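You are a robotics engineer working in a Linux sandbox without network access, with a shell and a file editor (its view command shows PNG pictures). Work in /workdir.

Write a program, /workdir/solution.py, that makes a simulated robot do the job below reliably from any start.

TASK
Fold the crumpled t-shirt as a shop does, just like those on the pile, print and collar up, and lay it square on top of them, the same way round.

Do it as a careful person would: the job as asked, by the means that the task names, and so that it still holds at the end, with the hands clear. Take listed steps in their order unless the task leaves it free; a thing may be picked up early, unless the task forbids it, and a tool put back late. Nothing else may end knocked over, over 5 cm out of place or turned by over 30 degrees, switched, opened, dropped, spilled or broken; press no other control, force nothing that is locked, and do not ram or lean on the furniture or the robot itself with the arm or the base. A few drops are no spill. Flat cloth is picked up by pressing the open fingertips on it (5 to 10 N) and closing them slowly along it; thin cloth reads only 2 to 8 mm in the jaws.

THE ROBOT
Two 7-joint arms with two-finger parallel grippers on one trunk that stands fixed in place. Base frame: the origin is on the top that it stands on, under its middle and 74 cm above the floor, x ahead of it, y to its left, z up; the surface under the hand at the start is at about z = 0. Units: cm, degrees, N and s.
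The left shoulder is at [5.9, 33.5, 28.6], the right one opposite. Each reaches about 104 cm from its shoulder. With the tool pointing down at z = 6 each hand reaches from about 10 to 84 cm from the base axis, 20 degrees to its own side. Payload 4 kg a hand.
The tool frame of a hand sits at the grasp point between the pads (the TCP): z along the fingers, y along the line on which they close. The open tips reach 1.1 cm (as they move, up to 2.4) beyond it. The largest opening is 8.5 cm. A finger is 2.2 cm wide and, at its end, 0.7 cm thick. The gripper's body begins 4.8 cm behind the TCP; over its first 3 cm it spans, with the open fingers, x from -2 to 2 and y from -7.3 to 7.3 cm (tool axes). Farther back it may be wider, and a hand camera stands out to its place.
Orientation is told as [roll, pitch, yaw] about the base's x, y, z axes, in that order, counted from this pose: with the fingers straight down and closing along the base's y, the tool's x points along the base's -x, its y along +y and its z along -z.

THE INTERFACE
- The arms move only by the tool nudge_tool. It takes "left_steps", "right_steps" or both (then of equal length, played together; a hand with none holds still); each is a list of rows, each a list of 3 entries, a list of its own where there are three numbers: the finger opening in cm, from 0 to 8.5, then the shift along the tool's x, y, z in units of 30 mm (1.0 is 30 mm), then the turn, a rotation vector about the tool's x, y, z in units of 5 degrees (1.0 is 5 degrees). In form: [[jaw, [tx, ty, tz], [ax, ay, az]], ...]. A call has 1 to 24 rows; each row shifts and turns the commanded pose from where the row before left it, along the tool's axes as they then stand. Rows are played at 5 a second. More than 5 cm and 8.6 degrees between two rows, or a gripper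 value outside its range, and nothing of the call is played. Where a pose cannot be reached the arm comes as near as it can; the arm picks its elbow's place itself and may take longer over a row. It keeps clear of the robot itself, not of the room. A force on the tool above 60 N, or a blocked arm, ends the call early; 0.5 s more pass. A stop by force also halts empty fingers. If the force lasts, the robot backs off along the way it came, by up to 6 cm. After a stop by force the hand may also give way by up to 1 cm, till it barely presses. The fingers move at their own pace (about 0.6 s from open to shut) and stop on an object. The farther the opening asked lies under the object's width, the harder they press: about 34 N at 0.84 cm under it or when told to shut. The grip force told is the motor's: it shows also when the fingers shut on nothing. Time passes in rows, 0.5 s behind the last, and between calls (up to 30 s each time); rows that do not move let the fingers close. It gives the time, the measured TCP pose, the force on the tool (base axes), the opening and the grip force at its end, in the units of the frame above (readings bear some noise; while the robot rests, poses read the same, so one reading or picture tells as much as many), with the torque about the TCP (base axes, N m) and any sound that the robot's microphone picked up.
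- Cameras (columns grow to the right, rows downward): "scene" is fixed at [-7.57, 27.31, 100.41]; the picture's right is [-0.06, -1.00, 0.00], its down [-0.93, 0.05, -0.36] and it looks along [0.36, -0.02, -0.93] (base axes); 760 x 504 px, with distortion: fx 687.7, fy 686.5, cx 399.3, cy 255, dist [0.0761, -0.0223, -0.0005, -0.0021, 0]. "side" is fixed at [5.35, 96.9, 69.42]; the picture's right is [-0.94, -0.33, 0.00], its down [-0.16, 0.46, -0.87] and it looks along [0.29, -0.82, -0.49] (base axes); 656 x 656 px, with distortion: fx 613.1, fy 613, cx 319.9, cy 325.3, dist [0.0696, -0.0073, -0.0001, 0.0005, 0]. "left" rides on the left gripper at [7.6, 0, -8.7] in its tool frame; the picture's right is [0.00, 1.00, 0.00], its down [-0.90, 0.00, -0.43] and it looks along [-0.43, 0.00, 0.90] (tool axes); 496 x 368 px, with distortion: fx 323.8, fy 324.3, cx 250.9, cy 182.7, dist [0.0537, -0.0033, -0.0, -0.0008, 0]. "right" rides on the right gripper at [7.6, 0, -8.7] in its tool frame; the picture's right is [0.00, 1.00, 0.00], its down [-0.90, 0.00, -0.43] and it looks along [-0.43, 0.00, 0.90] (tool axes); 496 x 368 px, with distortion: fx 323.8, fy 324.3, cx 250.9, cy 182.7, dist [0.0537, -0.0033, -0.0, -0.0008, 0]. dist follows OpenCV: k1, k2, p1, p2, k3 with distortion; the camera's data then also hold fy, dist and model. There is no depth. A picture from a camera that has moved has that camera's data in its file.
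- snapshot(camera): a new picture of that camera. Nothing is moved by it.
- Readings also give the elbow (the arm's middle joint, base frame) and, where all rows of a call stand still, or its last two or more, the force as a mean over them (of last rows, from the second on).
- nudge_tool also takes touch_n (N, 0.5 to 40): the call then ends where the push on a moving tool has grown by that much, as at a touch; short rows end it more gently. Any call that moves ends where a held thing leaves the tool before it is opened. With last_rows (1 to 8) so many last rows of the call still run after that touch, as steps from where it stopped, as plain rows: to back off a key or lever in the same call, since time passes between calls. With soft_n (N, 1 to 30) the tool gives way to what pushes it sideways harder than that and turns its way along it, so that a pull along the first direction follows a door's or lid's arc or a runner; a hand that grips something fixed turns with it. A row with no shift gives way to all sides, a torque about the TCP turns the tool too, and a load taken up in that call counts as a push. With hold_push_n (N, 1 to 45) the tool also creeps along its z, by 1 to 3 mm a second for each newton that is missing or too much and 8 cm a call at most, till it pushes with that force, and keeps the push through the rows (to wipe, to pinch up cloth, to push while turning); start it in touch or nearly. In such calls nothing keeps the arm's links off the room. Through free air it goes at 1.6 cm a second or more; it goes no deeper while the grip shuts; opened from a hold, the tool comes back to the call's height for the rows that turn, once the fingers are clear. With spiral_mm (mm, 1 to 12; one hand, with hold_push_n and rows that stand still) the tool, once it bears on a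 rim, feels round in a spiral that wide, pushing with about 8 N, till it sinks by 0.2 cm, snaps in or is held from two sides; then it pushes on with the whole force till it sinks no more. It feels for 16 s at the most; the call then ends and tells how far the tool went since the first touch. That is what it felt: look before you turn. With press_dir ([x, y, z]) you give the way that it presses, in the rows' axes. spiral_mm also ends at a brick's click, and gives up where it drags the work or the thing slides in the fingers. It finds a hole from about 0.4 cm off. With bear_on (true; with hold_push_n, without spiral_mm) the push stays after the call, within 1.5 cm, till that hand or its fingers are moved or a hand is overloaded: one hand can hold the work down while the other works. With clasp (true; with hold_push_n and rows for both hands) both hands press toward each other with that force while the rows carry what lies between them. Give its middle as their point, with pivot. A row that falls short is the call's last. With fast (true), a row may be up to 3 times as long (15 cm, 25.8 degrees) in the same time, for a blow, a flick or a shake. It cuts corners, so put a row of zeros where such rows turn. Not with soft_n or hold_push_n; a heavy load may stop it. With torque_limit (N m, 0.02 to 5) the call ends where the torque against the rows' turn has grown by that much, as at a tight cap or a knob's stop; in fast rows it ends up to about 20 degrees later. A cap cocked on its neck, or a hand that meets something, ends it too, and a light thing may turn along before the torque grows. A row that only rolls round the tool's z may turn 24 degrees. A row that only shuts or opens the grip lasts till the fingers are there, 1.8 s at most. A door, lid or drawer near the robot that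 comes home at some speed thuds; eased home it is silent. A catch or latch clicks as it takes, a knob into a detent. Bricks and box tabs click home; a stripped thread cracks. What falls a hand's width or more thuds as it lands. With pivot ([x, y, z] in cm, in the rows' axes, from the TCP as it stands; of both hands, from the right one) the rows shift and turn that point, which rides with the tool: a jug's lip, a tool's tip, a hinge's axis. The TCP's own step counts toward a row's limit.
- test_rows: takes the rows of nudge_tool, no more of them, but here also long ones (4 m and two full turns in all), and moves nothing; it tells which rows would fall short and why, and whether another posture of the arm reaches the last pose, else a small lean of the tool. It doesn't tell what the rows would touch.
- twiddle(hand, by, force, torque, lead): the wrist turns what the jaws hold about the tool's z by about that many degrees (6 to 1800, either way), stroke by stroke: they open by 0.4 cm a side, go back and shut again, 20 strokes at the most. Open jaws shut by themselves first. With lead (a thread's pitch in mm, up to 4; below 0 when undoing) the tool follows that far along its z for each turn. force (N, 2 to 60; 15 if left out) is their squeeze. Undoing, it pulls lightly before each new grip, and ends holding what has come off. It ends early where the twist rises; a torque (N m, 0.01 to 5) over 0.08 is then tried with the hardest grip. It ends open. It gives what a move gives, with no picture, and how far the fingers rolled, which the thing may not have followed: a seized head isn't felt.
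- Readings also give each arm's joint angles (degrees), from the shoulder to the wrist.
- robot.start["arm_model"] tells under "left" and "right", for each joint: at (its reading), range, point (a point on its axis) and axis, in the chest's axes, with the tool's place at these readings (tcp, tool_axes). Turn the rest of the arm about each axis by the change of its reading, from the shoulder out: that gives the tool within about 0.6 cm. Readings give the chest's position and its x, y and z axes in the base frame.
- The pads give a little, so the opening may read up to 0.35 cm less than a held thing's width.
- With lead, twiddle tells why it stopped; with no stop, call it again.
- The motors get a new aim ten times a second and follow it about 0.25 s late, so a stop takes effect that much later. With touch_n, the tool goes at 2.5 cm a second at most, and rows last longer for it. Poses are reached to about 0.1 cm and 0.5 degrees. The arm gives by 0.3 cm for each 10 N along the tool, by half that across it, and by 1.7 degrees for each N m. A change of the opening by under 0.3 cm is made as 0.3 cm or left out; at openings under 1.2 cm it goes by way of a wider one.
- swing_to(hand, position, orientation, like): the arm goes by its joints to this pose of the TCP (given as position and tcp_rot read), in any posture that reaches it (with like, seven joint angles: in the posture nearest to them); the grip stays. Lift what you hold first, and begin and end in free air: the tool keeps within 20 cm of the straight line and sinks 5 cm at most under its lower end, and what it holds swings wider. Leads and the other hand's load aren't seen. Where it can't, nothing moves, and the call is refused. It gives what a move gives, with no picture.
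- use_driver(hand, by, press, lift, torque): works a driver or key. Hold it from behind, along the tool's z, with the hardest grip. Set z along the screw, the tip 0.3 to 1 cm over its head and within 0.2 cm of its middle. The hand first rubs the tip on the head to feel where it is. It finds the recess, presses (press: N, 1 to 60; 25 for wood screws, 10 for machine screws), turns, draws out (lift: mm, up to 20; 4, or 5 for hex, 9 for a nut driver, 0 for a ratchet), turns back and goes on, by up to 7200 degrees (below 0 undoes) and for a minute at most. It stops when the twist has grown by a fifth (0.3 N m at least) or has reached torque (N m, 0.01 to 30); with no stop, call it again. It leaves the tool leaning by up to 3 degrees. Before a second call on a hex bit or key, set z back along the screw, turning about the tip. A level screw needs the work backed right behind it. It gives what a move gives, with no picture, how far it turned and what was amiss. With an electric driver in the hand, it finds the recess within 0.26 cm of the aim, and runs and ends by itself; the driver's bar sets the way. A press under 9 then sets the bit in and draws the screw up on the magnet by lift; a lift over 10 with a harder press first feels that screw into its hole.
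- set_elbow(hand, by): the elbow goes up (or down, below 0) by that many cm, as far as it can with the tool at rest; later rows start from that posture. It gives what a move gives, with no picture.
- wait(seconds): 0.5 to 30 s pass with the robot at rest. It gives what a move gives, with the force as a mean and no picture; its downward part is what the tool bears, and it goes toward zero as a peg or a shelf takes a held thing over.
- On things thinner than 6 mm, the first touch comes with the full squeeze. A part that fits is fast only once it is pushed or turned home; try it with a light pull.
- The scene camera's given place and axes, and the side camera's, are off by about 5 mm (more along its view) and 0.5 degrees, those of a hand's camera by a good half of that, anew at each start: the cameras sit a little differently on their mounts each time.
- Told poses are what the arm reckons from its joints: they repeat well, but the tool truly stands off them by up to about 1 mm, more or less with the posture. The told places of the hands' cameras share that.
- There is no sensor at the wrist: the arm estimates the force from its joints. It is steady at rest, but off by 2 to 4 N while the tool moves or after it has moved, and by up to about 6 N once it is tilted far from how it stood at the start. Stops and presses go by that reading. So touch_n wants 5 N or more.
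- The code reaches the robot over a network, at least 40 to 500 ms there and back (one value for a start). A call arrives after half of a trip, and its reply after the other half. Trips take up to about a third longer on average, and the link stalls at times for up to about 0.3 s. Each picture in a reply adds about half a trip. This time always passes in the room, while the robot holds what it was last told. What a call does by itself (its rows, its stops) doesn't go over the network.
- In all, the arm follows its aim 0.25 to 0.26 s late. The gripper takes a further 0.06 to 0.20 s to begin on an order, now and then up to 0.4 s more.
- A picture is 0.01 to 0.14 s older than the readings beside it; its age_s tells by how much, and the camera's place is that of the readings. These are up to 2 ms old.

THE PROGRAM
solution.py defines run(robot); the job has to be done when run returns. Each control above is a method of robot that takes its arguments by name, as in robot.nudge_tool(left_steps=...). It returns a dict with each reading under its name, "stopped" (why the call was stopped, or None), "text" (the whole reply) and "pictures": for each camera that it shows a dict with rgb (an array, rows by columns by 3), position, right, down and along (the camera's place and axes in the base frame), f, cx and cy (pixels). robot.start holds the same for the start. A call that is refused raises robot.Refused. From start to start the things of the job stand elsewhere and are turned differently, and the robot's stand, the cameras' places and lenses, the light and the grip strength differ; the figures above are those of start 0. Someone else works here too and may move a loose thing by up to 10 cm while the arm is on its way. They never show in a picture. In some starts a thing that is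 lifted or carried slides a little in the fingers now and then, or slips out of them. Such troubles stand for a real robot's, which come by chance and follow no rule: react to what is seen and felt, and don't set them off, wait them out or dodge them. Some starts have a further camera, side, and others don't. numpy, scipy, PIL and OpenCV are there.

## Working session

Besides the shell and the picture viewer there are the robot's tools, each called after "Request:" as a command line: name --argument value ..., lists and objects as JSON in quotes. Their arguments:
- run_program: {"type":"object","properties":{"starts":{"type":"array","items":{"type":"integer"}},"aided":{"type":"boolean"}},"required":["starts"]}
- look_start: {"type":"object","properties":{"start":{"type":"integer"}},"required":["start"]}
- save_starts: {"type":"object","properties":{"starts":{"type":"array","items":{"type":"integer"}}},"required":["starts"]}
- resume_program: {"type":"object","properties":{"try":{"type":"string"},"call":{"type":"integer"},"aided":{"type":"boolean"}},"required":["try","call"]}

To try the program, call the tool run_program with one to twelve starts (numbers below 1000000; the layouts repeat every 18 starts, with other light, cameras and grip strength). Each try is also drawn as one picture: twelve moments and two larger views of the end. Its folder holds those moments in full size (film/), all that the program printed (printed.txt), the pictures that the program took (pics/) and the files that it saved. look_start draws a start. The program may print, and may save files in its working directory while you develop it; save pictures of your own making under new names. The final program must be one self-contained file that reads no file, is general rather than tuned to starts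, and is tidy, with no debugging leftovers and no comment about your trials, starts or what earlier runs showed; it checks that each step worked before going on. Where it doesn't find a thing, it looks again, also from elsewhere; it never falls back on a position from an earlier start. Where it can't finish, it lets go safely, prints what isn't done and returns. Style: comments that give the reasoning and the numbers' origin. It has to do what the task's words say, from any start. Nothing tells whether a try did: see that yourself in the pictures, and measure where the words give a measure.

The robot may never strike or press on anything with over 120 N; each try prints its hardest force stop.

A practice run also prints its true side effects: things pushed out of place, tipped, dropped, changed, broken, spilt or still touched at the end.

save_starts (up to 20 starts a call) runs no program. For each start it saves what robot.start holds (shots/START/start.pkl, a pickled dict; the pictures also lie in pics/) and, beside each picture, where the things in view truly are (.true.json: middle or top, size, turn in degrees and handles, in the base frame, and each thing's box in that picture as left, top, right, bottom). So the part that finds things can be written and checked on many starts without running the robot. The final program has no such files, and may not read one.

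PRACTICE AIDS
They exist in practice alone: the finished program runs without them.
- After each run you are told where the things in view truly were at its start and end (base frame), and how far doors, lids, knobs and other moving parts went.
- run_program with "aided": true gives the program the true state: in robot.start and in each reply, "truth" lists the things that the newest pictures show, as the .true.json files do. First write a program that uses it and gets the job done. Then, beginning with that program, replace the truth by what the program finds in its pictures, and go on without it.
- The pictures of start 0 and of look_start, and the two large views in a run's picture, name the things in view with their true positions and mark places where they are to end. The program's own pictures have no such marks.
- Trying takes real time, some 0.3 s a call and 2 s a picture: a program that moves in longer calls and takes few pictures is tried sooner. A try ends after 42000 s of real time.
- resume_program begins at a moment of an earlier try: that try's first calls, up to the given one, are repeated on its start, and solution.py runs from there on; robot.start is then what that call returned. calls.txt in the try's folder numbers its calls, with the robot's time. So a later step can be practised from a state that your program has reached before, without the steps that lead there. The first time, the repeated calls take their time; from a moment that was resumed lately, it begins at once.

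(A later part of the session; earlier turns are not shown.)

```bash
cd /workdir; sed -n 110,335p dev/g_cloth.py; cat dev/g_packet.py
```

```text
                cost = np.minimum(cost, (lean / (25 if z < 9 else 45)) ** 2 + np.maximum(2 - room_left, 0) ** 2)
            self.maps[hand, z] = np.full(near.shape, 20.)
            self.maps[hand, z][near] = cost

    def low(self, hand, xy):
        return self.chart.read(self.maps[hand, 1], np.atleast_2d(xy))

    def high(self, hand, xy):
        return self.chart.read(self.maps[hand, 42], np.atleast_2d(xy))

    def both(self, left, right):
        """For the two hands at once; the left had better be on the left."""
        crossed = abs(wrap(bearing(np.atleast_2d(right - left).T) + 90))
        return self.low('left', left) + self.low('right', right) + (np.maximum(crossed - 70, 0) / 40) ** 2

    def pair(self, first, second):
        return np.minimum(self.both(first, second), self.both(second, first))


def sweeps_a_foot(first, second):
    """Whether cloth that hangs between these two rows of points would meet one of the robot's feet."""
    curtain = np.linspace(first, second, 9)[..., None, :2]
    return (np.linalg.norm(curtain - FEET[:, :2], axis=-1) < FEET[:, 2]).any()


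class Lay:
    """Lifting the shirt by one or two points till it hangs, and laying it out by drawing it over the table.
    The lay's own frame has its origin where the hands end, and y toward where they go.

    points, closings: where the jaws pinch, and along which bearings they close.
    out: the bearing from the cloth to the held edge. Drawn that way, the shirt keeps its face up.
    span: the hands' distance with the edge taut. If it may be longer by some `reserve`, it is felt by force.
    shape: the outline, in the lay's frame, that the cloth will have; its last `spare` cm need no room.
    lean: how far the hands had best lean ahead at the end, to let the pinched pleat lie down."""
    TOP = 8  # index of the point at which the shirt hangs and is stretched
    DRAG = 5  # how far the far end is drawn over the table, which pulls out its folds

    def __init__(self, points, closings, out, span, shape, flips=(False, True), reserve=0, splay=None,
                 lean=0, play=30, spare=0):
        self.points, self.closings, self.out, self.span = np.array(points), closings, out, span
        self.flips, self.reserve, self.splay, self.lean, self.play = flips, reserve, splay, lean, play
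        self.shape = np.minimum(shape, (99, 2))
        self.depth, self.two = -self.shape[:, 1].min(), len(points) == 2
        needed, chart = np.maximum(self.shape, (-99, spare - self.depth)), Chart(self.shape.mean(0), 40, 0.2)
        self.cover = np.vstack([chart.cells()[chart.fill(needed)], needed])
        self.run = self.depth + self.DRAG - spare / 2

    def ways(self, end, toward, flip):
        n, turn = heading(toward), wrap(toward - self.out - 180 * flip)
        middle, edge = self.points.mean(0), self.points[-1] - self.points[0]
        apart = np.linalg.norm(edge)
        height, top = self.depth + 3, end - n * self.run
        over = middle - heading(self.out) * self.depth / 3 + 0.15 * (top - middle)
        loose = np.clip(apart, 20, max(20, 0.8 * self.span)) if self.reserve else (min(apart, self.span) - 1) * self.two
        # Columns: the middle of the held edge, its height, the hands' distance, the part of the turn made.
        keys = np.array([[*middle, 0.5, apart, 0], [*(0.85 * middle + 0.15 * over), 7, 0.7 * apart + 0.3 * loose, 0],
                         [*over, 0.85 * height, loose, 0.15], [*top, height, loose, 1], [*top, height, self.span, 1],
                         [*end, 1.5, self.span, 1]])
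        steps = np.array([0, 1, 4, 7, self.TOP, 14])
        index = np.arange(steps[-1] + 1)
        rows = np.array([np.interp(index, steps, column) for column in keys.T]).T
        along = heading(bearing(edge) + turn * rows[:, 4]).T * rows[:, 3:4] / 2
        wish = np.interp(index, (self.TOP + 1, 13), (0, self.lean))[:, None] * n
        ways = []
        for sign, closing in zip((-1, 1), self.closings):
            turns = turn * rows[:, 4]
            if self.splay:  # a crumpled corner is untwisted till it points out of the cloth
                into = bearing(-n * heading(self.splay)[0] - sign * unit(along[-1]) * heading(self.splay)[1])
                turns = turns + wrap(into - closing - turn) * np.minimum(index / 5, 1)
            ways.append(Way(np.c_[rows[:, :2] + sign * along, rows[:, 2]], turns, closing, self.play, wish,
                            pause=self.TOP - 1))
        return ways

    def placements(self, room, merit):
        """(cost, end, toward, flip, hands), those with the most room and the least turning first."""
        ends = np.array([(x, y) for x in range(-60, 91, 3) for y in range(-90, 91, 3)], float)
        ends = ends[np.min(room.elbow_room(ends), 0) > 1]
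        ease, options, line = room.ease, [], bearing(self.points[-1] - self.points[0])
        far = self.cover[:, 1].min()
        landing = self.cover[self.cover[:, 1] < far + 8] - (0, self.DRAG)
        for toward in room.angle + np.arange(0, 360, 15):
            n, axes = heading(toward), turn2(toward - 90)
            blocked, edge = room.elbow_room(ends[:, None] + self.cover @ axes.T)
            start = room.elbow_room(ends[:, None] + landing @ axes.T)[0]
            cost = 7 * (np.maximum(3 - blocked, 0) ** 2).mean(1) + 2 * (np.maximum(6 - edge, 0) ** 2).mean(1) ** 0.8 \
                + 0.2 * (np.maximum(1 - start, 0) ** 2).mean(1) + (merit(ends, toward) if merit else 0)
            # None of the robot's feet may stand where the held edge sweeps.
            outside = abs((FEET[:, :2] - (ends - n * self.run / 2)[:, None]) @ axes) - (self.span / 2, self.run / 2)
            cost[(np.linalg.norm(np.maximum(outside, 0), axis=-1) < FEET[:, 2]).any(1)] = np.inf
            for flip, hands in itertools.product(self.flips, itertools.permutations(HANDS, len(self.points))):
                turn = wrap(toward - self.out - 180 * flip)
                total, half = cost + (turn / 150) ** 2, heading(line + turn) * self.span / 2
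                for hand, sign, point in zip(hands, (-1, 1), self.points):
                    total = total + ease.low(hand, ends + sign * half) + ease.low(hand, point) \
                        + ease.high(hand, ends + sign * half - n * self.run)
                if self.two:  # the left hand had better stay on the left all through the turn
                    crossed = abs(wrap(line + np.linspace(0, turn, 5) + (90 if hands[0] == 'left' else -90)))
                    total = total + ((np.maximum(crossed - 70, 0) / 40) ** 2)[[0, -1]].sum() + 20 * (crossed.max() > 150)
                options += [(total[i], ends[i], toward, flip, hands) for i in np.argsort(total)[:40] if total[i] < 99]
        return sorted(options, key=lambda o: o[0])

    def plan(self, arms, merit=None, check=None):
        """`merit` adds what comes next to the cost of the placements; `check` does so thoroughly for the few
        that are tried. True if one was found."""
        room, best, tried, checked = arms.room, None, [], 0
        for cost, end, toward, flip, hands in self.placements(room, merit):
            if any((flip, hands) == o[2:] and np.linalg.norm(end - o[0]) + abs(wrap(toward - o[1])) / 3 < 8 for o in tried):
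                continue
            if len(tried) >= 60 or checked >= 10 or (best and (cost + 2 > best[0] or checked >= 6)):
                break
            ways = self.ways(end, toward, flip)
            if sweeps_a_foot(ways[0].tips[3:], ways[-1].tips[3:]):
                continue
            tried.append((end, toward, flip, hands))
            carry = plan_carry(room, ways, [hands], tries=2)
            if carry and arms.find_ways(carry.approach) is not None:
                cost += carry.strain / 3 + (check(end, toward) if check else 0)
                checked += 1
                if cost < (best[0] if best else np.inf):
                    best = cost, carry, end, toward, flip
        if best:
            self.cost, self.carry, self.end, self.toward, self.flip = best
        return best is not None

    def perform(self, arms):
        """True if the shirt was held all the way. Leaves in `expected` the points where to look for it,
        and in `ends` those where the hands let go of it."""
        carry, hands, self.ends = self.carry, self.carry.hands, None
        self.expected = self.covered(self.points.mean(0), self.out)
        if not pinch(arms, carry, 3.5):
            let_go(arms, hands)
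            return False
        for stage in (self.lift, self.stretch, self.draw):
            stage(arms)
            if holding(arms, hands) != hands:
                self.expected = free_hands(arms)
                return False
        self.ends = [arms.tip(hand)[:2] for hand in hands]
        let_go(arms, hands, heading(self.toward))
        self.expected = self.covered(np.mean(self.ends, 0), self.toward)
        return True

    def covered(self, end, toward):
        middle = self.cover.mean(0)
        xy = end + (middle + 1.12 * (np.vstack([self.cover, self.shape]) - middle)) @ turn2(toward - 90).T
        return np.c_[xy, np.zeros(len(xy))]

    def lift(self, arms):
        arms.must_play(self.carry.paths(1, self.TOP), stride=4.4)
        for hand in self.carry.hands if holding(arms, self.carry.hands) == self.carry.hands else ():
            arms.settle(hand)

    def stretch(self, arms):
        """Apart till the edge is taut; the stop comes 0.25 s late, and that much is given back."""
        tracks, paths = self.carry.tracks, self.carry.paths(self.TOP, self.TOP + 1)
        if not self.reserve:
            self.descent = self.carry.paths(self.TOP)
            return
        along = unit(tracks[1].tips[self.TOP] - tracks[0].tips[self.TOP])
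        for (hand, path), sign in zip(paths.items(), SIDES):
            p, R = path[0]
            farther = p + sign * along * self.reserve / 2
            path.append((farther if slack(arms.room, hand, inverse(hand, farther, R)) > -0.5 else p, R))
        arms.play(paths, stride=1.5, touch_n=5)
        taut = np.linalg.norm(np.subtract(*map(arms.tip, paths))) - (2 if arms.state['stopped'] else 0)
        note('span %.1f' % taut, 'planned', self.span)  #DBG
        if holding(arms, list(paths)) == list(paths):
            self.descent = self.way_down(arms, along, taut).paths(1)

    def way_down(self, arms, along, taut):
        """The way down planned anew, for the span that was felt. It may end a little aside or short."""
        ramp, best = np.linspace(0, 1, len(self.carry.tracks[0].tips) - self.TOP + 1), None
        ahead = at(heading(self.toward), 0)
        for less, shift, twist in itertools.product((0, 4), (0 * along, 4 * along, -4 * along, -4 * ahead), (0, 25, -25)):
            tracks = []
            for t, sign in zip(self.carry.tracks, SIDES):
                tips = np.vstack([arms.tip(t.hand), t.tips[self.TOP:] + sign * along * (taut - less - self.span) / 2])
                yaw, lean = arms.stance(t.hand)
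                yaws = np.r_[yaw, t.yaws[self.TOP:]] + sign * twist * np.minimum(3 * ramp, 1)
                tracks.append(Track(t.hand, Way(tips + ramp[:, None] * shift, wish=t.wish[self.TOP - 1:]), yaws, lean))
            if not sweeps_a_foot(tracks[0].tips[2:], tracks[1].tips[2:]):
                best = max(filter(None, (best, Carry(arms.room, tracks, held=True))), key=lambda c: c.slack)
                if best.slack > 0:
                    break
        note('  down', less, shift.round(), twist, best and round(best.slack, 1))  #DBG
        if best is None or best.slack < -0.5:
            raise Trouble('no room to lay the shirt down')
        return best

    def draw(self, arms):
        # Slowly where it lies neatly already, so that it does not swing.
        arms.must_play(self.descent, stride=3.2 if self.two and not self.reserve else 4.4)


def edge_ways(points, out, rows, play=0):
    """Ways for two points of a taut edge. The rows tell x, y and z of its middle and the bearing that it faces;
    the hands lean ahead by 22 degrees at the end, to let the pinched pleat lie down."""
    rows, half = np.array(rows), (points[1] - points[0]) / 2
    index, turns = np.arange(len(rows)), rows[:, 3] - out
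    halves = np.array([turn2(t) @ (half + 0.2 * unit(half) * (i > 0)) for i, t in enumerate(turns)])
    wish = np.interp(index, index[[-5, -2]], (0, 22))[:, None] * heading(rows[:, 3]).T
    return [Way(np.c_[rows[:, :2] + sign * halves, rows[:, 2]], turns, out, play, wish) for sign in SIDES]


def straight(start, out, profile):
    return [[*(start + ahead * heading(out)), z, out] for ahead, z in profile]


# Folding a flap under, as (outward, up) from the fold line. Lifted inward, the flap is drawn in; brought down
# outward, the body rolls over it. The cloth takes no crease, so earlier folds spring open wherever they hang free:
# the hands go only so high that the far part of the shirt still rests on the table.
SIDE_TUCK = [(0, .5), (-1.5, 3), (-5, 7), (-8.5, 11), (-12, 15), (-9, 12), (-6.3, 9.2), (-3, 6), (-.3, 3.5), (.7, 2), (.7, 1.2)]
HEM_TUCK = [(0, .7), (-1.5, 3.5), (-6, 9), (-11, 14.5), (-5, 14.5), (0, 10), (3, 5), (4.5, 2.5), (4.5, 1.8)]


class Tuck:
    """Folding under what lies beyond two points of the shirt."""

    def __init__(self, frame, grips, profile):
        self.points, self.profile = frame.world(grips), profile
        self.out = facing(self.points, frame.world(DISC))

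    def plan(self, room, tries=3):
        rows = straight(self.points.mean(0), self.out, self.profile)
        self.carry = plan_carry(room, edge_ways(self.points, self.out, rows, play=15), tries=tries)
        return self.carry is not None


# ---------------------------------------------------------------- the folded shirt

def neck_by_print(disc_middle, skew):
    """The x of the neck in a frame in which the print lies so; good to about 0.6 cm."""
    return disc_middle[0] + DISC[1] * heading(skew)[1]


class Packet(Frame):
    """The folded shirt, from its middle. Its direction is the mean of what its print, its sides and its fold tell."""

    def __init__(self, shirt):
        disc_middle, collar, _ = shirt.print
        for _ in range(3):
            super().__init__(disc_middle, collar)
            self.outline = self.local(shirt.outline)
            ys, xs = np.arange(-6, 10, 1.5), np.arange(-6, 6.1, 1.5)
            left, right = (np.array([self.side_at(s, y) for y in ys]) for s in SIDES)
            fold = np.array([self.end_at(-1, x) for x in xs])
            slants = -np.polyfit(ys, (right - left) / 2, 1)[0], np.polyfit(xs, fold, 1)[0]
            collar += (2 * np.degrees(slants[0]) + np.degrees(slants[1]) + wrap(shirt.print[1] - collar)) / 4
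        top = np.percentile(self.outline[:, 1], 99)
        self.size = np.array([(left + right).mean(), top - fold.mean()])
        super().__init__(self.world(((right - left).mean() / 2, (top + fold.mean()) / 2)), self.collar)
        self.outline, self.disc = self.local(shirt.outline), self.local(disc_middle)
        self.skew = wrap(shirt.print[1] - self.collar)
        self.neck = self.neck_at(neck_by_print(self.disc, self.skew))
        self.jutting = (abs(self.outline) - self.size / 2).max()
        self.filled = shirt.area / self.size.prod()

    def fault(self, leeway):
        """What keeps it from being like the pile's shirts, if anything. The task allows 2.5 cm in size and 1.5 cm
        sticking out; on its way up it gains about 0.8 cm in width, and may lose a centimetre of squareness."""
        if (abs(self.size + (0.8, 0) - Pile.size) / (1.3, 1.8)).max() > leeway:
            return 'it measures %.1f by %.1f cm' % tuple(self.size)
        if max(self.jutting / 1.5, (1 - self.filled) / 0.12, abs(self.skew) / 7) > leeway:
            return 'it is not square'
        collar_off = self.size[1] / 2 - self.disc[1] + DISC[1] - 0.3
        if max(abs(self.neck) / 1.7, abs(self.disc[0]) / 1.7, abs(collar_off) / 2) > leeway:
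            return 'its collar is not in the middle of its edge'
        return None


FOOTPRINT = np.array([(x, y) for x in np.linspace(-9.5, 9.5, 9) for y in np.linspace(-11, 11, 9) if abs(x) > 9 or abs(y) > 10])


def sliding_course(room, start, goal):
    """Poses (x, y, collar) that lead the folded shirt from one frame to another, round the robot's feet and the
    pile: the cheapest way through a lattice of poses 3 cm and 12 degrees apart, smoothed."""
    cells = Chart(goal.world((1.5, 1.5)), 135, 1 / 3, goal.collar - 90).cells().reshape(-1, 2)
    cells, turn = cells[room.elbow_room(cells)[1] > 2], wrap(goal.collar - start.collar)
    collars = goal.collar - 12 * np.arange(min(round(turn / 12), 0) - 5, max(round(turn / 12), 0) + 6)
    poses = np.array([(*xy, collar) for collar in collars for xy in cells])
    outlines = poses[:, None, :2] + FOOTPRINT @ np.swapaxes(about(2, poses[:, 2] - 90)[:, :2, :2], 1, 2)
    blocked, edge = room.elbow_room(outlines)
    awkward = np.minimum(*(room.ease.low(h, poses[:, :2]) for h in HANDS))
    # A corner that rubs along the pile rolls under, while one that overhangs the table by 2 cm comes to no harm.
    toll = 1 + awkward / 3 + (0.5 * np.maximum(2.5 - blocked, 0) ** 2 + np.maximum(3 - room.pile.distance(outlines), 0) ** 2
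                              + 0.03 * np.maximum(1 - edge, 0) ** 2 + 0.5 * np.maximum(-2 - edge, 0) ** 2).sum(1)
    scale = (1, 1, 0.25)  # a turn by 4 degrees moves the corners by 1 cm
    tree, ends = cKDTree(poses * scale), np.array([[*start.origin, goal.collar - turn], [*goal.origin, goal.collar]])
    graph = tree.sparse_distance_matrix(tree, 5.3, output_type='coo_matrix')
    graph.data *= toll[graph.row] + toll[graph.col]
    first, last = tree.query(ends * scale)[1]
    way, before = [first], dijkstra(graph.tocsr(), indices=last, return_predecessors=True)[1]
    while before[way[-1]] >= 0:
        way.append(before[way[-1]])
    course = np.vstack([ends[0], poses[way[1:-1]], ends[1]])
    course[1:-1] = (course[:-2] + course[1:-1] + course[2:]) / 3
    return course


def slide(arms, poses):
    """Presses two open fingertips on the middle of the folded shirt and takes it along these poses, as far as
    one hand can go. Cloth clings to cloth and to the pads better than to the table, so it moves as one piece.
    Returns where it is then."""
    room, options = arms.room, []
    # The fingertips stand near a diagonal: in line with the weave they sink in and drag the top layer alone.
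    offset, pitch = np.array([(quarter + turn, pitch) for quarter in range(0, 360, 90) for turn in (30, 45, 60)
                              for pitch in range(-40, 41, 10)]).T
    yaws = poses[:, 2] + offset[:, None]
    R = leaned(yaws, np.moveaxis(heading(yaws), 0, -1) * pitch[:, None, None])
    tips = np.c_[poses[:, :2], np.zeros(len(poses))]
    for hand in HANDS:
        q, above = (joints_for(hand, tips + z * UP, R) for z in (0.5, APPROACH))
        room_left = np.minimum(slack(room, hand, q), slack(room, hand, above))
        room_left[:, 1:][abs(np.diff(q, axis=1)).max(-1) > 60] = -1
        count = np.cumprod(room_left > 0.4, axis=1).sum(1)
        for i in np.flatnonzero(count >= min(len(poses), 3)):
            cost = (len(poses) - count[i] + (pitch[i] / (20 if pitch[i] > 0 else 12)) ** 2
                    + max(2 - room_left[i, :count[i]].min(), 0) ** 2)
            options.append((cost, hand, R[i, :count[i]], q[i, :count[i]], above[i, 0]))
    for _, hand, R, q, first in sorted(options, key=lambda o: o[0])[:40]:
        rest = parking(room, OTHER[hand], arm_balls(hand, q[::2])[:, 5::2].reshape(-1, 4))
        goals = {hand: first, OTHER[hand]: rest}
        if real_slack(room, {hand: np.vstack([first, q]), OTHER[hand]: rest[None]}) > 0 and arms.find_ways(goals) is not None:
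            break
    else:
        raise Trouble('no hand can slide the folded shirt')
    note('SLIDE', hand, len(R), told_angles(R[0]).round(), len(poses), poses[::4].round().tolist())  #DBG
    arms.travel(goals)
    arms.jaw[hand] = 8.5
    path = [(tip + 0.5 * UP - TIP * axes[:, 2], axes) for tip, axes in zip(tips, R)]
    arms.must_play({hand: [(path[0][0] + 3 * UP, R[0]), path[0]]})
    # The force reading is off while the arm moves, so the depth is found at rest and then kept; the layers settle by 2.5 mm.
    arms.work_jaws({hand: [8.5] * 7}, hold_push_n=6)
    pressed = arms.pose(hand)[0] - path[0][0] - 0.25 * UP
    arms.play({hand: [(p + pressed, axes) for p, axes in path[1:]]}, stride=2.5)
    p, axes = arms.pose(hand)
    arms.play({hand: [(p + 3 * UP, axes), (p + (APPROACH + 1) * UP, axes)]})
    return (p + TIP * axes[:, 2])[:2]


class Climb:
    """Drawing the folded shirt on to the pile from the pile's collar side, by both ends of its fold. The loose
    end stays pressed on the table or the pile all the way, and the pile's edge combs the lower half straight.
    The hands go high over that edge: a flatter pull would drag the pile's top shirt along."""
    INSET = 1.6  # with the jaws 4 cm open, one fingertip lands just beyond the fold, so no ridge is left behind it
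    LIFT = [(0, .8), (-.5, 4), (-.5, 8), (1, 13)]  # ahead and up
    OVER = [(10, 11), (4.5, 13.3), (-1.5, 13.8), (-5.5, 10)]  # along the pile and above it
    # Short of where the fold is to lie, and above the pile. Let go in the air, the pinched pleat falls open;
    # pressed on the pile, it stays as a ridge.
    DOWN = [(4, 5.8), (3.1, 3.8), (2.8, 3)]

    opening = 4

    def __init__(self, frame, length):
        self.frame, self.length = frame, length

    def rows(self, pile, x):
        """The way of the fold's point at this x, as edge_ways takes it."""
        frame, out = self.frame, self.frame.collar + 180
        above = [[*pile.aim.world((x, y)), pile.top + z, out + wrap(pile.aim.collar - frame.collar)]
                 for y, z in self.OVER + [(y - self.length / 2, z) for y, z in self.DOWN]]
        rows = np.array(straight(frame.world((x, self.INSET - self.length / 2)), out, self.LIFT) + above)
        rows[3] += (rows[4] - rows[3]) * (0.3, 0.3, 0, 0.3)
        return rows

    def choices(self, pile):
        # Where a hand cannot reach the far end of the fold, it takes hold nearer to the middle.
        for xs in ((-6.6, 6.6), (-4.5, 7), (-7, 4.5)):
            points = self.frame.world([(x, self.INSET - self.length / 2) for x in xs])
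            yield edge_ways(points, self.frame.collar + 180, self.rows(pile, np.mean(xs)), play=15)

    def plan(self, room, tries=4):
        self.carry = next(filter(None, (plan_carry(room, ways, tries=tries) for ways in self.choices(room.pile))), None)
        return self.carry is not None

    def draw(self, arms):
        """At 5 cm a second once the cloth meets the pile: drawn briskly, it takes the top shirt along."""
        for first, end, stride in ((1, 4, 2), (4, 7, 1), (7, None, 1)):
            arms.must_play(self.carry.paths(first, end), stride=stride)
            if holding(arms, self.carry.hands) != self.carry.hands:
                return False
        return True

    def release(self, arms):
        let_go(arms, self.carry.hands, -1.8 * heading(arms.room.pile.collar), opening=3)


class OneHandClimb(Climb):
    """For a pile that only one hand can reach. The jaws gather the middle of the fold into a pleat, so that little
    is left to droop at either side, and spread it again by opening while they press on the pile."""
    INSET, DOWN, opening = 2.2, [(3, 5), (2.4, 3.2), (2.4, 2.2)], 8

    def choices(self, pile):
        rows = self.rows(pile, 0)
        yield [Way(rows[:, :3], rows[:, 3] - rows[0, 3], self.frame.collar + 90, play=0, give=0, ends_level=True)]

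    def release(self, arms):
        arms.work_jaws({self.carry.hands[0]: [0, 0, 0, 1.5, 3, 4.5, 6, 7.5, 8.5]}, hold_push_n=5)
        let_go(arms, self.carry.hands, opening=8.5)


def in_berth(pile, packet, slides):
    """Whether it lies straight at the pile's collar side, with room for the jaws between them. A slide may leave
    it askew; after several, it is taken as it lies, since the wall may be in its way."""
    x, y = pile.aim.local(packet.origin)
    gap = pile.local(packet.world([(s * 6.6, Climb.INSET - packet.size[1] / 2) for s in SIDES]))[:, 1].min() - pile.size[1] / 2
    return abs(x) < 11 and y < 31 and gap > 5 - 0.4 * slides and abs(wrap(packet.collar - pile.aim.collar)) < 2 + 4 * slides


def berths(room, length):
    """Frames at the pile's collar side from which to climb, the straightest and roomiest first.
    The jaws need 5.6 cm between their middle and the pile."""
    aim, found = room.pile.aim, []
    for x, turn in itertools.product(range(-9, 10, 3), range(-16, 17, 8)):
        cos, sin = heading(abs(turn))
        frame = Frame(aim.world((x, Pile.size[1] / 2 + 5.7 + 6.6 * sin + (length / 2 - Climb.INSET) * cos)), aim.collar + turn)
        blocked, edge = room.elbow_room(frame.world(FOOTPRINT))
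        crowded = (np.maximum(0.5 - blocked, 0) ** 2).sum() / 9 + (np.maximum(-edge, 0) ** 2).sum() / 18
        found.append((crowded + (x / 5) ** 2 + (turn / 10) ** 2, frame))
    return [frame for _, frame in sorted(found, key=lambda f: f[0])]


def fault_on_pile(pile, packet, bare, cam, leeway):
    """What is amiss with the packet that was laid on the pile, as told by its print and by the cloth that shows
    where the picture of the `bare` pile had none; None if nothing is."""
    prints = read_prints(cam, pile.centre, 20, pile.top + 2)
    if not prints:
        return 'its print does not show'
    disc_at, turn = pile.local(prints[0][0]), wrap(prints[0][1] - pile.collar)
    chart = Chart(pile.centre, 22, 4, pile.collar - 90)
    xy = pile.local(chart.cells())
    before, after = (chart.warp(c, pile.top + 2, cloth_pixels(c['rgb']))[0] > 0.5 for c in (bare, cam))
    before &= xy[..., 1] < pile.size[1] / 2  # beyond the collar lay the packet itself
    parts = ndimage.label(shrink(after, 1))[0]
    xy = xy[grow(parts == 1 + np.bincount(parts.ravel())[1:].argmax(), 1) & ~grow(before, 2)]
    # An edge that falls short of the pile's is teal on teal; it is reckoned from the print.
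    signs = np.c_[SIDES, SIDES]
    body = disc_at - packet.disc + signs * packet.size / 2
    edges = np.percentile(np.vstack([xy, body]), (0, 100), axis=0)
    off, size = abs(edges - signs * pile.size / 2).max(), edges[1] - edges[0]
    note('ON PILE', disc_at.round(1), 'turn %.1f off %.1f' % (turn, off), size.round(1), abs(edges - body).max().round(1))  #DBG
    if max(off / 2, abs(turn) / 6.5) > leeway:
        return 'it lies %.1f cm off and %.0f degrees askew' % (off, abs(turn))
    if abs(size - pile.size).max() > 2.2 * leeway:
        return 'it measures %.1f by %.1f cm' % tuple(size)
    if abs(neck_by_print(disc_at, turn)) > 2.2 * leeway:
        return 'its collar is not in the middle'
    if body[0, 1] - edges[0, 1] > leeway:  # seen from above, the fold hides the first 1.7 cm of such a shirt
        return 'a shirt of the pile has slid out from under it'
    # The body itself spreads by 0.6 cm a side, and what stands out by only 1 cm may be the pile's lower shirts.
    if ((abs(edges - body) > 0.6 + 1.5 * leeway) & (abs(edges) > pile.size / 2 + 1)).any():
        return 'part of it sticks out'
    return None


def take_off(arms):
    """Takes a shirt that lies badly off the pile, and puts it on the table."""
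    room, pile = arms.room, arms.room.pile
    for xy in ((0, -8), (0, 0), (0, 7), (6, 0), (-6, 0)):
        tips = [at(pile.world(xy), pile.top + z) for z in (0.8, 5, 14, 24, 32)]
        carry = plan_carry(room, [Way(tips, 0, pile.collar, play=90)])
        if carry and arms.find_ways(carry.approach) is not None:
            if pinch(arms, carry, 5):
                arms.must_play(carry.paths(1))
                return free_hands(arms)
            let_go(arms, carry.hands)
    return patch(pile.centre, 26)
```

```bash
cd /workdir; rm -rf dev_039; cp -r dev dev_039; cp solution.py solution_039.txt; diff solution_037.txt solution.py | head -60; python3 -m pyflakes solution.py 2>&1 | head
```

```text
780,781c780,781
<     def travel(self, goals):
<         moves = self.find_ways(goals)
---
>     def travel(self, goals, making_way=True):
>         moves = self.find_ways(goals, making_way)
788a789,794
>     def try_travel(self, goals, making_way=True):
>         with contextlib.suppress(Trouble):
>             self.travel(goals, making_way)
>             return True
>         return False
> 
1167,1169c1173,1174
< def set_down(arms, hand):
<     """After a slip: the hand that still holds the shirt lowers it alone, well inside the table."""
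<     arms.settle(hand)
---
> def lower(arms, hand):
>     """Brings one hand down with the shirt, well inside the table; True if it got there."""
1177,1181c1182,1195
<         if carry.slack > 0 and arms.find_ways(carry.rest, making_way=False) is not None:
<             with contextlib.suppress(Trouble):
<                 arms.travel(carry.rest)
<                 arms.play(carry.paths(1))
<             break
---
>         if carry.slack > 0 and arms.try_travel(carry.rest, making_way=False):
>             return arms.play(carry.paths(1))
>     return False
> 
> 
> def set_down(arms, hand):
>     """After a slip: the hand that still holds the shirt puts it down alone. If the arm cannot get on from
>     its posture, it first swings to a drawn-in one over the table, so that nothing falls to the floor."""
>     room = arms.room
>     arms.settle(hand)
>     if not lower(arms, hand):
>         inside = np.min(room.elbow_room(forward(hand, room.waiting[hand])[1][:, :2]), 0)
>         if any(arms.try_travel({hand: q}) for q in room.waiting[hand][np.argsort(-inside)[:12]]):
>             lower(arms, hand)
python3.13: No module named pyflakes
```

Request:
run_program --starts '[144,145,146,147,148,149,150,151,152,153,154,155]'

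```text
start 144: the program ran to its end; ended at 393 s after 130 calls; force stops 0; side effects: none; picture: runs/039_start144/film.png
truly, at the start (base frame, cm): teal t-shirt middle [16.8, 13.5, 2.6], its own corners (two of the hem, then the upper outer ends) [[18.7, 13.1, 0.1], [14.5, 18.3, 0.1], [11.8, 21.6, 0.5], [24.4, 7.2, 0.1]], the middle of its top edge [15.2, 24.9, 0.1], 24% lying open; folded teal t-shirt middle [20.2, -14.3, 5.2], turned -108.0 degrees; folded teal t-shirt middle [19.9, -14.6, 3.1], turned -107.0 degrees; folded teal t-shirt middle [20.3, -15.1, 1.0], turned -109.0 degrees
truly, at the end (base frame, cm): teal t-shirt middle [19.4, -13.8, 7.5], its own corners (two of the hem, then the upper outer ends) [[27.1, -10.5, 7.2], [22.6, -24.0, 6.7], [25.1, -15.8, 6.9], [23.7, -14.2, 6.7]], the middle of its top edge [31.1, -18.6, 6.0], 31% lying open; folded teal t-shirt middle [20.2, -14.3, 5.2], turned -108.0 degrees; folded teal t-shirt middle [19.9, -14.6, 3.1], turned -107.0 degrees; folded teal t-shirt middle [20.3, -15.1, 1.0], turned -109.0 degrees

start 145: the program ran to its end; ended at 672 s after 215 calls; force stops 0; side effects: none; picture: runs/039_start145/film.png
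truly, at the start (base frame, cm): teal t-shirt middle [24.6, -16.5, 2.6], its own corners (two of the hem, then the upper outer ends) [[26.2, -15.4, 0.1], [19.6, -14.8, 0.1], [15.3, -14.5, 0.5], [34.5, -15.4, 0.1]], the middle of its top edge [15.2, -9.8, 0.1], 24% lying open; folded teal t-shirt middle [35.6, -44.8, 5.2], turned -79.0 degrees; folded teal t-shirt middle [35.1, -44.7, 3.1], turned -77.0 degrees; folded teal t-shirt middle [35.8, -45.2, 1.0], turned -80.0 degrees
truly, at the end (base frame, cm): teal t-shirt middle [34.5, -44.7, 7.5], its own corners (two of the hem, then the upper outer ends) [[42.0, -36.4, 6.5], [43.8, -46.7, 7.0], [39.5, -42.9, 7.3], [39.0, -39.1, 6.9]], the middle of its top edge [46.1, -41.3, 6.4], 31% lying open; folded teal t-shirt middle [35.6, -44.8, 5.2], turned -79.0 degrees; folded teal t-shirt middle [35.1, -44.7, 3.1], turned -77.0 degrees; folded teal t-shirt middle [35.8, -45.2, 1.0], turned -80.0 degrees

start 146: the program ran to its end; ended at 519 s after 175 calls; force stops 0; side effects: none; picture: runs/039_start146/film.png
truly, at the start (base frame, cm): teal t-shirt middle [21.7, -20.6, 2.6], its own corners (two of the hem, then the upper outer ends) [[23.5, -21.2, 0.1], [19.8, -15.6, 0.1], [17.5, -12.1, 0.5], [28.6, -27.6, 0.1]], the middle of its top edge [21.1, -9.1, 0.1], 24% lying open; folded teal t-shirt middle [15.6, -53.4, 5.2], turned -93.0 degrees; folded teal t-shirt middle [15.5, -53.6, 3.1], turned -92.0 degrees; folded teal t-shirt middle [16.0, -54.4, 1.0], turned -94.0 degrees
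truly, at the end (base frame, cm): teal t-shirt middle [14.3, -53.7, 7.5], its own corners (two of the hem, then the upper outer ends) [[21.9, -48.6, 6.5], [21.1, -60.2, 6.5], [18.1, -57.9, 6.8], [19.9, -55.1, 6.8]], the middle of its top edge [27.4, -55.0, 6.4], 32% lying open; folded teal t-shirt middle [15.6, -53.4, 5.2], turned -93.0 degrees; folded teal t-shirt middle [15.5, -53.6, 3.1], turned -92.0 degrees; folded teal t-shirt middle [16.0, -54.4, 1.0], turned -94.0 degrees

start 147: the program ran to its end; ended at 1410 s after 466 calls; force stops 0; side effects: none; picture: runs/039_start147/film.png
truly, at the start (base frame, cm): teal t-shirt middle [22.8, -1.2, 2.6], its own corners (two of the hem, then the upper outer ends) [[24.7, -1.6, 0.1], [20.6, 3.6, 0.1], [17.9, 6.9, 0.5], [30.3, -7.6, 0.1]], the middle of its top edge [21.3, 10.2, 0.1], 24% lying open; folded teal t-shirt middle [28.6, -36.4, 5.2], turned -56.0 degrees; folded teal t-shirt middle [28.4, -36.9, 3.1], turned -55.0 degrees; folded teal t-shirt middle [29.2, -37.0, 1.0], turned -57.0 degrees
truly, at the end (base frame, cm): teal t-shirt middle [27.8, -36.9, 7.4], its own corners (two of the hem, then the upper outer ends) [[31.9, -28.0, 6.9], [36.5, -33.6, 6.8], [33.1, -35.8, 7.0], [27.3, -30.5, 8.6]], the middle of its top edge [38.0, -31.2, 6.4], 30% lying open; folded teal t-shirt middle [28.6, -36.4, 5.2], turned -56.0 degrees; folded teal t-shirt middle [28.4, -36.9, 3.1], turned -55.0 degrees; folded teal t-shirt middle [29.2, -37.0, 1.0], turned -57.0 degrees

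start 148: the program ran to its end; ended at 429 s after 123 calls; force stops 0; side effects: none; picture: runs/039_start148/film.png
truly, at the start (base frame, cm): teal t-shirt middle [16.1, -12.0, 2.6], its own corners (two of the hem, then the upper outer ends) [[17.7, -12.9, 0.1], [15.2, -6.7, 0.1], [13.5, -2.9, 0.5], [21.6, -20.2, 0.1]], the middle of its top edge [17.7, -0.6, 0.1], 24% lying open; folded teal t-shirt middle [17.6, -52.3, 5.2], turned -105.0 degrees; folded teal t-shirt middle [17.4, -52.7, 3.1], turned -104.0 degrees; folded teal t-shirt middle [17.8, -53.2, 1.0], turned -107.0 degrees
truly, at the end (base frame, cm): teal t-shirt middle [17.0, -52.5, 7.6], its own corners (two of the hem, then the upper outer ends) [[26.7, -49.6, 6.7], [24.0, -60.0, 6.9], [22.2, -53.8, 7.7], [20.3, -54.0, 7.3]], the middle of its top edge [28.0, -55.8, 6.4], 29% lying open; folded teal t-shirt middle [17.6, -52.3, 5.2], turned -105.0 degrees; folded teal t-shirt middle [17.4, -52.7, 3.1], turned -104.0 degrees; folded teal t-shirt middle [17.8, -53.2, 1.0], turned -107.0 degrees

start 149: the program ran to its end; ended at 420 s after 140 calls; force stops 0; side effects: none; picture: runs/039_start149/film.png
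truly, at the start (base frame, cm): teal t-shirt middle [22.6, 16.6, 2.6], its own corners (two of the hem, then the upper outer ends) [[24.3, 15.9, 0.1], [21.1, 21.7, 0.1], [19.0, 25.4, 0.5], [29.0, 9.0, 0.1]], the middle of its top edge [22.9, 28.1, 0.1], 24% lying open; folded teal t-shirt middle [28.1, -26.5, 5.2], turned -98.0 degrees; folded teal t-shirt middle [27.9, -27.1, 3.1], turned -97.0 degrees
truly, at the end (base frame, cm): teal t-shirt middle [27.3, -26.9, 7.4], its own corners (two of the hem, then the upper outer ends) [[36.4, -23.2, 6.6], [34.1, -34.5, 6.6], [34.1, -24.7, 6.8], [30.5, -30.8, 8.0]], the middle of its top edge [39.7, -27.6, 6.3], 31% lying open; folded teal t-shirt middle [28.1, -26.5, 5.2], turned -98.0 degrees; folded teal t-shirt middle [27.9, -27.1, 3.1], turned -97.0 degrees; folded teal t-shirt middle [28.4, -27.9, 1.0], turned -100.0 degrees

start 150: the program ran to its end; ended at 997 s after 294 calls; force stops 0; side effects: none; picture: runs/039_start150/film.png
truly, at the start (base frame, cm): teal t-shirt middle [20.4, -7.0, 2.6], its own corners (two of the hem, then the upper outer ends) [[21.8, -8.2, 0.1], [20.7, -1.6, 0.1], [20.0, 2.5, 0.5], [23.8, -16.2, 0.1]], the middle of its top edge [24.5, 3.8, 0.1], 24% lying open; folded teal t-shirt middle [27.6, -33.4, 5.2], turned -70.0 degrees; folded teal t-shirt middle [27.5, -33.6, 3.1], turned -69.0 degrees; folded teal t-shirt middle [28.3, -33.7, 1.0], turned -72.0 degrees
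truly, at the end (base frame, cm): teal t-shirt middle [25.5, -33.0, 7.5], its own corners (two of the hem, then the upper outer ends) [[31.3, -26.8, 6.9], [34.7, -32.3, 7.0], [30.6, -29.1, 7.9], [29.5, -33.0, 7.9]], the middle of its top edge [37.4, -28.9, 6.4], 29% lying open; folded teal t-shirt middle [27.6, -33.3, 5.2], turned -71.0 degrees; folded teal t-shirt middle [27.5, -33.6, 3.1], turned -69.0 degrees; folded teal t-shirt middle [28.3, -33.7, 1.0], turned -72.0 degrees

start 151: the program ran to its end; ended at 1777 s after 629 calls; force stops 0; side effects: none; picture: runs/039_start151/film.png
truly, at the start (base frame, cm): teal t-shirt middle [20.5, 18.7, 2.6], its own corners (two of the hem, then the upper outer ends) [[21.9, 17.4, 0.1], [21.1, 24.0, 0.1], [20.5, 28.2, 0.5], [23.6, 9.4, 0.1]], the middle of its top edge [25.1, 29.3, 0.1], 24% lying open; folded teal t-shirt middle [27.6, -14.1, 5.2], turned -124.0 degrees; folded teal t-shirt middle [27.3, -13.6, 3.1], turned -122.0 degrees; folded teal t-shirt middle [27.5, -14.4, 1.0], turned -125.0 degrees
truly, at the end (base frame, cm): teal t-shirt middle [26.0, -14.1, 7.4], its own corners (two of the hem, then the upper outer ends) [[32.8, -16.3, 7.9], [27.0, -25.7, 6.0], [28.6, -21.6, 7.2], [30.7, -16.7, 8.4]], the middle of its top edge [36.0, -21.3, 6.4], 31% lying open; folded teal t-shirt middle [27.5, -13.9, 5.2], turned -124.0 degrees; folded teal t-shirt middle [27.3, -13.6, 3.1], turned -122.0 degrees; folded teal t-shirt middle [27.4, -14.4, 1.0], turned -125.0 degrees

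start 152: the program ran to its end; ended at 1100 s after 373 calls; force stops 0; side effects: none; picture: runs/039_start152/film.png
truly, at the start (base frame, cm): teal t-shirt middle [20.0, -15.1, 2.6], its own corners (two of the hem, then the upper outer ends) [[21.9, -14.6, 0.1], [15.8, -11.8, 0.1], [12.0, -10.1, 0.5], [29.6, -17.3, 0.1]], the middle of its top edge [13.5, -5.6, 0.1], 24% lying open; folded teal t-shirt middle [40.9, -27.6, 5.2], turned -15.0 degrees; folded teal t-shirt middle [41.1, -28.1, 3.1], turned -14.0 degrees; folded teal t-shirt middle [41.9, -27.7, 1.0], turned -17.0 degrees
truly, at the end (base frame, cm): teal t-shirt middle [41.1, -28.7, 7.5], its own corners (two of the hem, then the upper outer ends) [[38.1, -19.1, 6.9], [51.3, -22.8, 7.6], [42.1, -21.7, 6.9], [43.7, -26.2, 7.1]], the middle of its top edge [44.1, -17.2, 6.4], 30% lying open; folded teal t-shirt middle [40.9, -27.6, 5.2], turned -15.0 degrees; folded teal t-shirt middle [41.1, -28.1, 3.1], turned -14.0 degrees; folded teal t-shirt middle [41.9, -27.7, 1.0], turned -17.0 degrees

start 153: the program ran to its end; ended at 2880 s after 989 calls; force stops 0; side effects: none; picture: runs/039_start153/film.png
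truly, at the start (base frame, cm): teal t-shirt middle [20.5, -14.9, 2.6], its own corners (two of the hem, then the upper outer ends) [[22.4, -15.3, 0.1], [18.2, -10.1, 0.1], [15.5, -6.8, 0.5], [28.1, -21.2, 0.1]], the middle of its top edge [18.9, -3.5, 0.1], 24% lying open; folded teal t-shirt middle [27.3, -41.9, 5.2], turned -76.0 degrees; folded teal t-shirt middle [27.2, -41.6, 3.1], turned -75.0 degrees; folded teal t-shirt middle [28.0, -41.8, 1.0], turned -78.0 degrees
truly, at the end (base frame, cm): teal t-shirt middle [25.9, -41.8, 7.5], its own corners (two of the hem, then the upper outer ends) [[31.6, -34.8, 6.9], [34.1, -45.2, 6.8], [29.8, -39.5, 7.5], [29.6, -41.2, 7.6]], the middle of its top edge [37.6, -38.4, 6.4], 30% lying open; folded teal t-shirt middle [28.4, -41.6, 5.2], turned -78.0 degrees; folded teal t-shirt middle [27.7, -41.3, 3.1], turned -77.0 degrees; folded teal t-shirt middle [28.0, -41.8, 1.0], turned -78.0 degrees

start 154: the program ran to its end; ended at 1265 s after 381 calls; force stops 0; side effects: none; picture: runs/039_start154/film.png
truly, at the start (base frame, cm): teal t-shirt middle [18.5, -18.8, 2.6], its own corners (two of the hem, then the upper outer ends) [[20.4, -18.8, 0.1], [15.2, -14.6, 0.1], [11.8, -12.0, 0.5], [27.3, -23.3, 0.1]], the middle of its top edge [14.4, -8.1, 0.1], 24% lying open; folded teal t-shirt middle [36.2, -43.2, 5.2], turned -26.0 degrees; folded teal t-shirt middle [36.2, -43.3, 3.1], turned -25.0 degrees; folded teal t-shirt middle [36.9, -42.8, 1.0], turned -28.0 degrees
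truly, at the end (base frame, cm): teal t-shirt middle [35.9, -45.5, 7.6], its own corners (two of the hem, then the upper outer ends) [[37.9, -37.6, 6.9], [44.9, -40.6, 7.0], [39.8, -43.9, 9.2], [36.6, -42.7, 6.7]], the middle of its top edge [41.3, -35.0, 6.4], 28% lying open; folded teal t-shirt middle [36.0, -43.4, 5.2], turned -27.0 degrees; folded teal t-shirt middle [36.2, -43.3, 3.1], turned -25.0 degrees; folded teal t-shirt middle [36.9, -42.8, 1.0], turned -28.0 degrees

start 155: the program ran to its end; ended at 479 s after 148 calls; force stops 0; side effects: none; picture: runs/039_start155/film.png
truly, at the start (base frame, cm): teal t-shirt middle [22.5, -19.8, 2.6], its own corners (two of the hem, then the upper outer ends) [[23.8, -18.5, 0.1], [17.2, -19.3, 0.1], [13.0, -20.0, 0.5], [31.8, -16.6, 0.1]], the middle of its top edge [11.9, -15.4, 0.1], 24% lying open; folded teal t-shirt middle [51.9, -43.3, 5.2], turned -22.0 degrees; folded teal t-shirt middle [52.1, -43.7, 3.1], turned -21.0 degrees; folded teal t-shirt middle [52.7, -43.1, 1.0], turned -24.0 degrees
truly, at the end (base frame, cm): teal t-shirt middle [50.6, -44.4, 7.7], its own corners (two of the hem, then the upper outer ends) [[47.4, -34.5, 6.7], [55.2, -37.0, 6.8], [55.1, -41.4, 8.3], [55.6, -41.8, 7.2]], the middle of its top edge [56.7, -34.3, 6.4], 29% lying open; folded teal t-shirt middle [51.9, -43.3, 5.2], turned -22.0 degrees; folded teal t-shirt middle [52.1, -43.7, 3.1], turned -21.0 degrees; folded teal t-shirt middle [52.7, -43.1, 1.0], turned -24.0 degrees
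```

```bash
cd /workdir; cat ends/037.txt | head -3; cat > ends/039.txt <<'E'
144 20.2 -14.3 -108
145 35.6 -44.8 -79
146 15.6 -53.4 -93
147 28.6 -36.4 -56
148 17.6 -52.3 -105
149 28.1 -26.5 -98
150 27.6 -33.3 -71
151 27.5 -13.9 -124
152 40.9 -27.6 -15
153 28.4 -41.6 -78
154 36.0 -43.4 -27
155 51.9 -43.3 -22
E
for s in $(seq 144 155); do echo "$s: $(cat runs/039_start$s/printed.txt)"; done; cat t_fin.py; cat t_meas.py; python3 t_meas.py 039; python3 t_fin.py 039
```

```text
132 27.6 -33.4 -70
133 27.6 -14.1 -124
134 41.1 -27.8 -16
144: 
145: 
146: 
147: 
148: 
149: 
150: 
151: 
152: 
153: 
154: 
155: 
"""t_fin.py RUN : last picture of each unaided try, with the true top shirt of the pile (ends/RUN.txt: start x y yaw)"""
from dv import *
import sys
def rawcam(f):
    c=json.load(open(f[:-4]+'.json')); c={k:(np.array(v,float) if isinstance(v,list) else v) for k,v in c.items()}
    c['rgb']=balanced(cv2.imread(f)[:,:,::-1]); c['hidden']=np.zeros(c['rgb'].shape[:2],bool); return c
if __name__=='__main__':
    ims=[]
    for l in open(f'ends/{sys.argv[1]}.txt'):
        s,x,y,yaw=l.split(); x,y,yaw=float(x),float(y),float(yaw)
        if len(sys.argv)>2 and s not in sys.argv[2:]: continue
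        f=sorted(glob.glob(f'runs/{sys.argv[1]}_start{s}/pics/*.png'),key=lambda f:int(f.split('/')[-1].split('_')[0]))[-1]; c=rawcam(f)
        F=Frame(np.array([x,y]),yaw+90); ch=Chart((x,y),16,12,yaw)
        im=ch.warp(c,7.5,c['rgb'])[0]; im=(255*(im.clip(0,255)/255)**.75).astype(np.uint8).copy()
        cv2.polylines(im,[ch.pixel(F.world(np.array([(-1,-1),(1,-1),(1,1),(-1,1)])*(9.45,11.45))).astype(np.int32)],True,(255,0,0),1); im=im[::-1].copy()
        cv2.putText(im,s,(3,14),0,.5,(220,0,0),1); ims.append(im)
    tile(ims,min(4,len(ims)),'view/a.png')
"""t_meas.py RUN: end silhouette against the true top shirt"""
from t_log import *
run=sys.argv[1]
for s,pile in piles(run).items():
    c=rawcam(pics(run,s)[-1]); P=read_prints(c,pile.centre,12,8.2)
    if not P: print(s,'no print'); continue
    ch=Chart(pile.centre,20,10,pile.collar-90); m=ndimage.binary_fill_holes(ch.warp(c,7.5,cloth_pixels(c['rgb']))[0]>.5)
    L=ndimage.label(m)[0]; m=L==L[ch.n//2,ch.n//2]; xy=pile.local(ch.cells()[m])
    lo,hi=xy.min(0),xy.max(0); half=pile.size/2
    ys=np.arange(-9,8.1,.5); side=[np.array([(k*xy[abs(xy[:,1]-y)<.3,0]).max() for y in ys]) for k in (-1,1)]
    d=pile.local(P[0][0]); t=wrap(P[0][1]-pile.collar)
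    print(s,'beyond L %.1f R %.1f fold %.1f collar %.1f'%(-lo[0]-half[0],hi[0]-half[0],-lo[1]-half[1],hi[1]-half[1]),'size-pile',(hi-lo-pile.size).round(1),
      'out of own side %.1f %.1f'%(-lo[0]-np.median(side[0]),hi[0]-np.median(side[1])),'turn %.0f neck x %.1f'%(t,neck_by_print(d,t)))
144 beyond L 0.8 R 1.0 fold -0.5 collar 1.3 size-pile [1.8 0.8] out of own side 0.4 0.3 turn 3 neck x 0.6
145 beyond L 1.4 R 0.6 fold 0.0 collar 0.8 size-pile [2.  0.8] out of own side 0.7 0.3 turn 3 neck x -1.1
146 beyond L 1.2 R 0.7 fold 0.3 collar 1.1 size-pile [1.9 1.4] out of own side 0.4 0.2 turn 0 neck x 0.0
147 beyond L 0.6 R 0.2 fold -0.1 collar 0.6 size-pile [0.8 0.5] out of own side 0.5 0.2 turn -4 neck x 1.5
148 beyond L 0.9 R -0.1 fold -0.2 collar 0.0 size-pile [ 0.8 -0.2] out of own side 0.3 0.5 turn 0 neck x -0.8
149 beyond L -0.1 R 1.4 fold 0.2 collar 1.3 size-pile [1.3 1.5] out of own side 0.7 0.5 turn 4 neck x -0.6
150 beyond L 1.5 R 0.2 fold 0.2 collar 0.0 size-pile [1.7 0.2] out of own side 0.5 0.9 turn 0 neck x -0.9
151 beyond L -0.2 R 1.7 fold 1.1 collar 0.7 size-pile [1.5 1.8] out of own side 0.5 0.3 turn -5 neck x 1.7
152 beyond L 0.6 R 0.6 fold -0.4 collar 0.7 size-pile [1.2 0.3] out of own side 0.4 0.5 turn 0 neck x -0.8
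153 beyond L 0.3 R 0.8 fold 1.7 collar -0.4 size-pile [1.1 1.3] out of own side 0.4 0.3 turn -3 neck x -0.1
154 beyond L -1.0 R 2.0 fold 1.3 collar -0.3 size-pile [1. 1.] out of own side 0.3 0.8 turn -3 neck x 1.5
155 beyond L 0.8 R 0.2 fold 0.1 collar -0.2 size-pile [ 1.  -0.1] out of own side 0.6 0.1 turn 2 neck x 0.7
```

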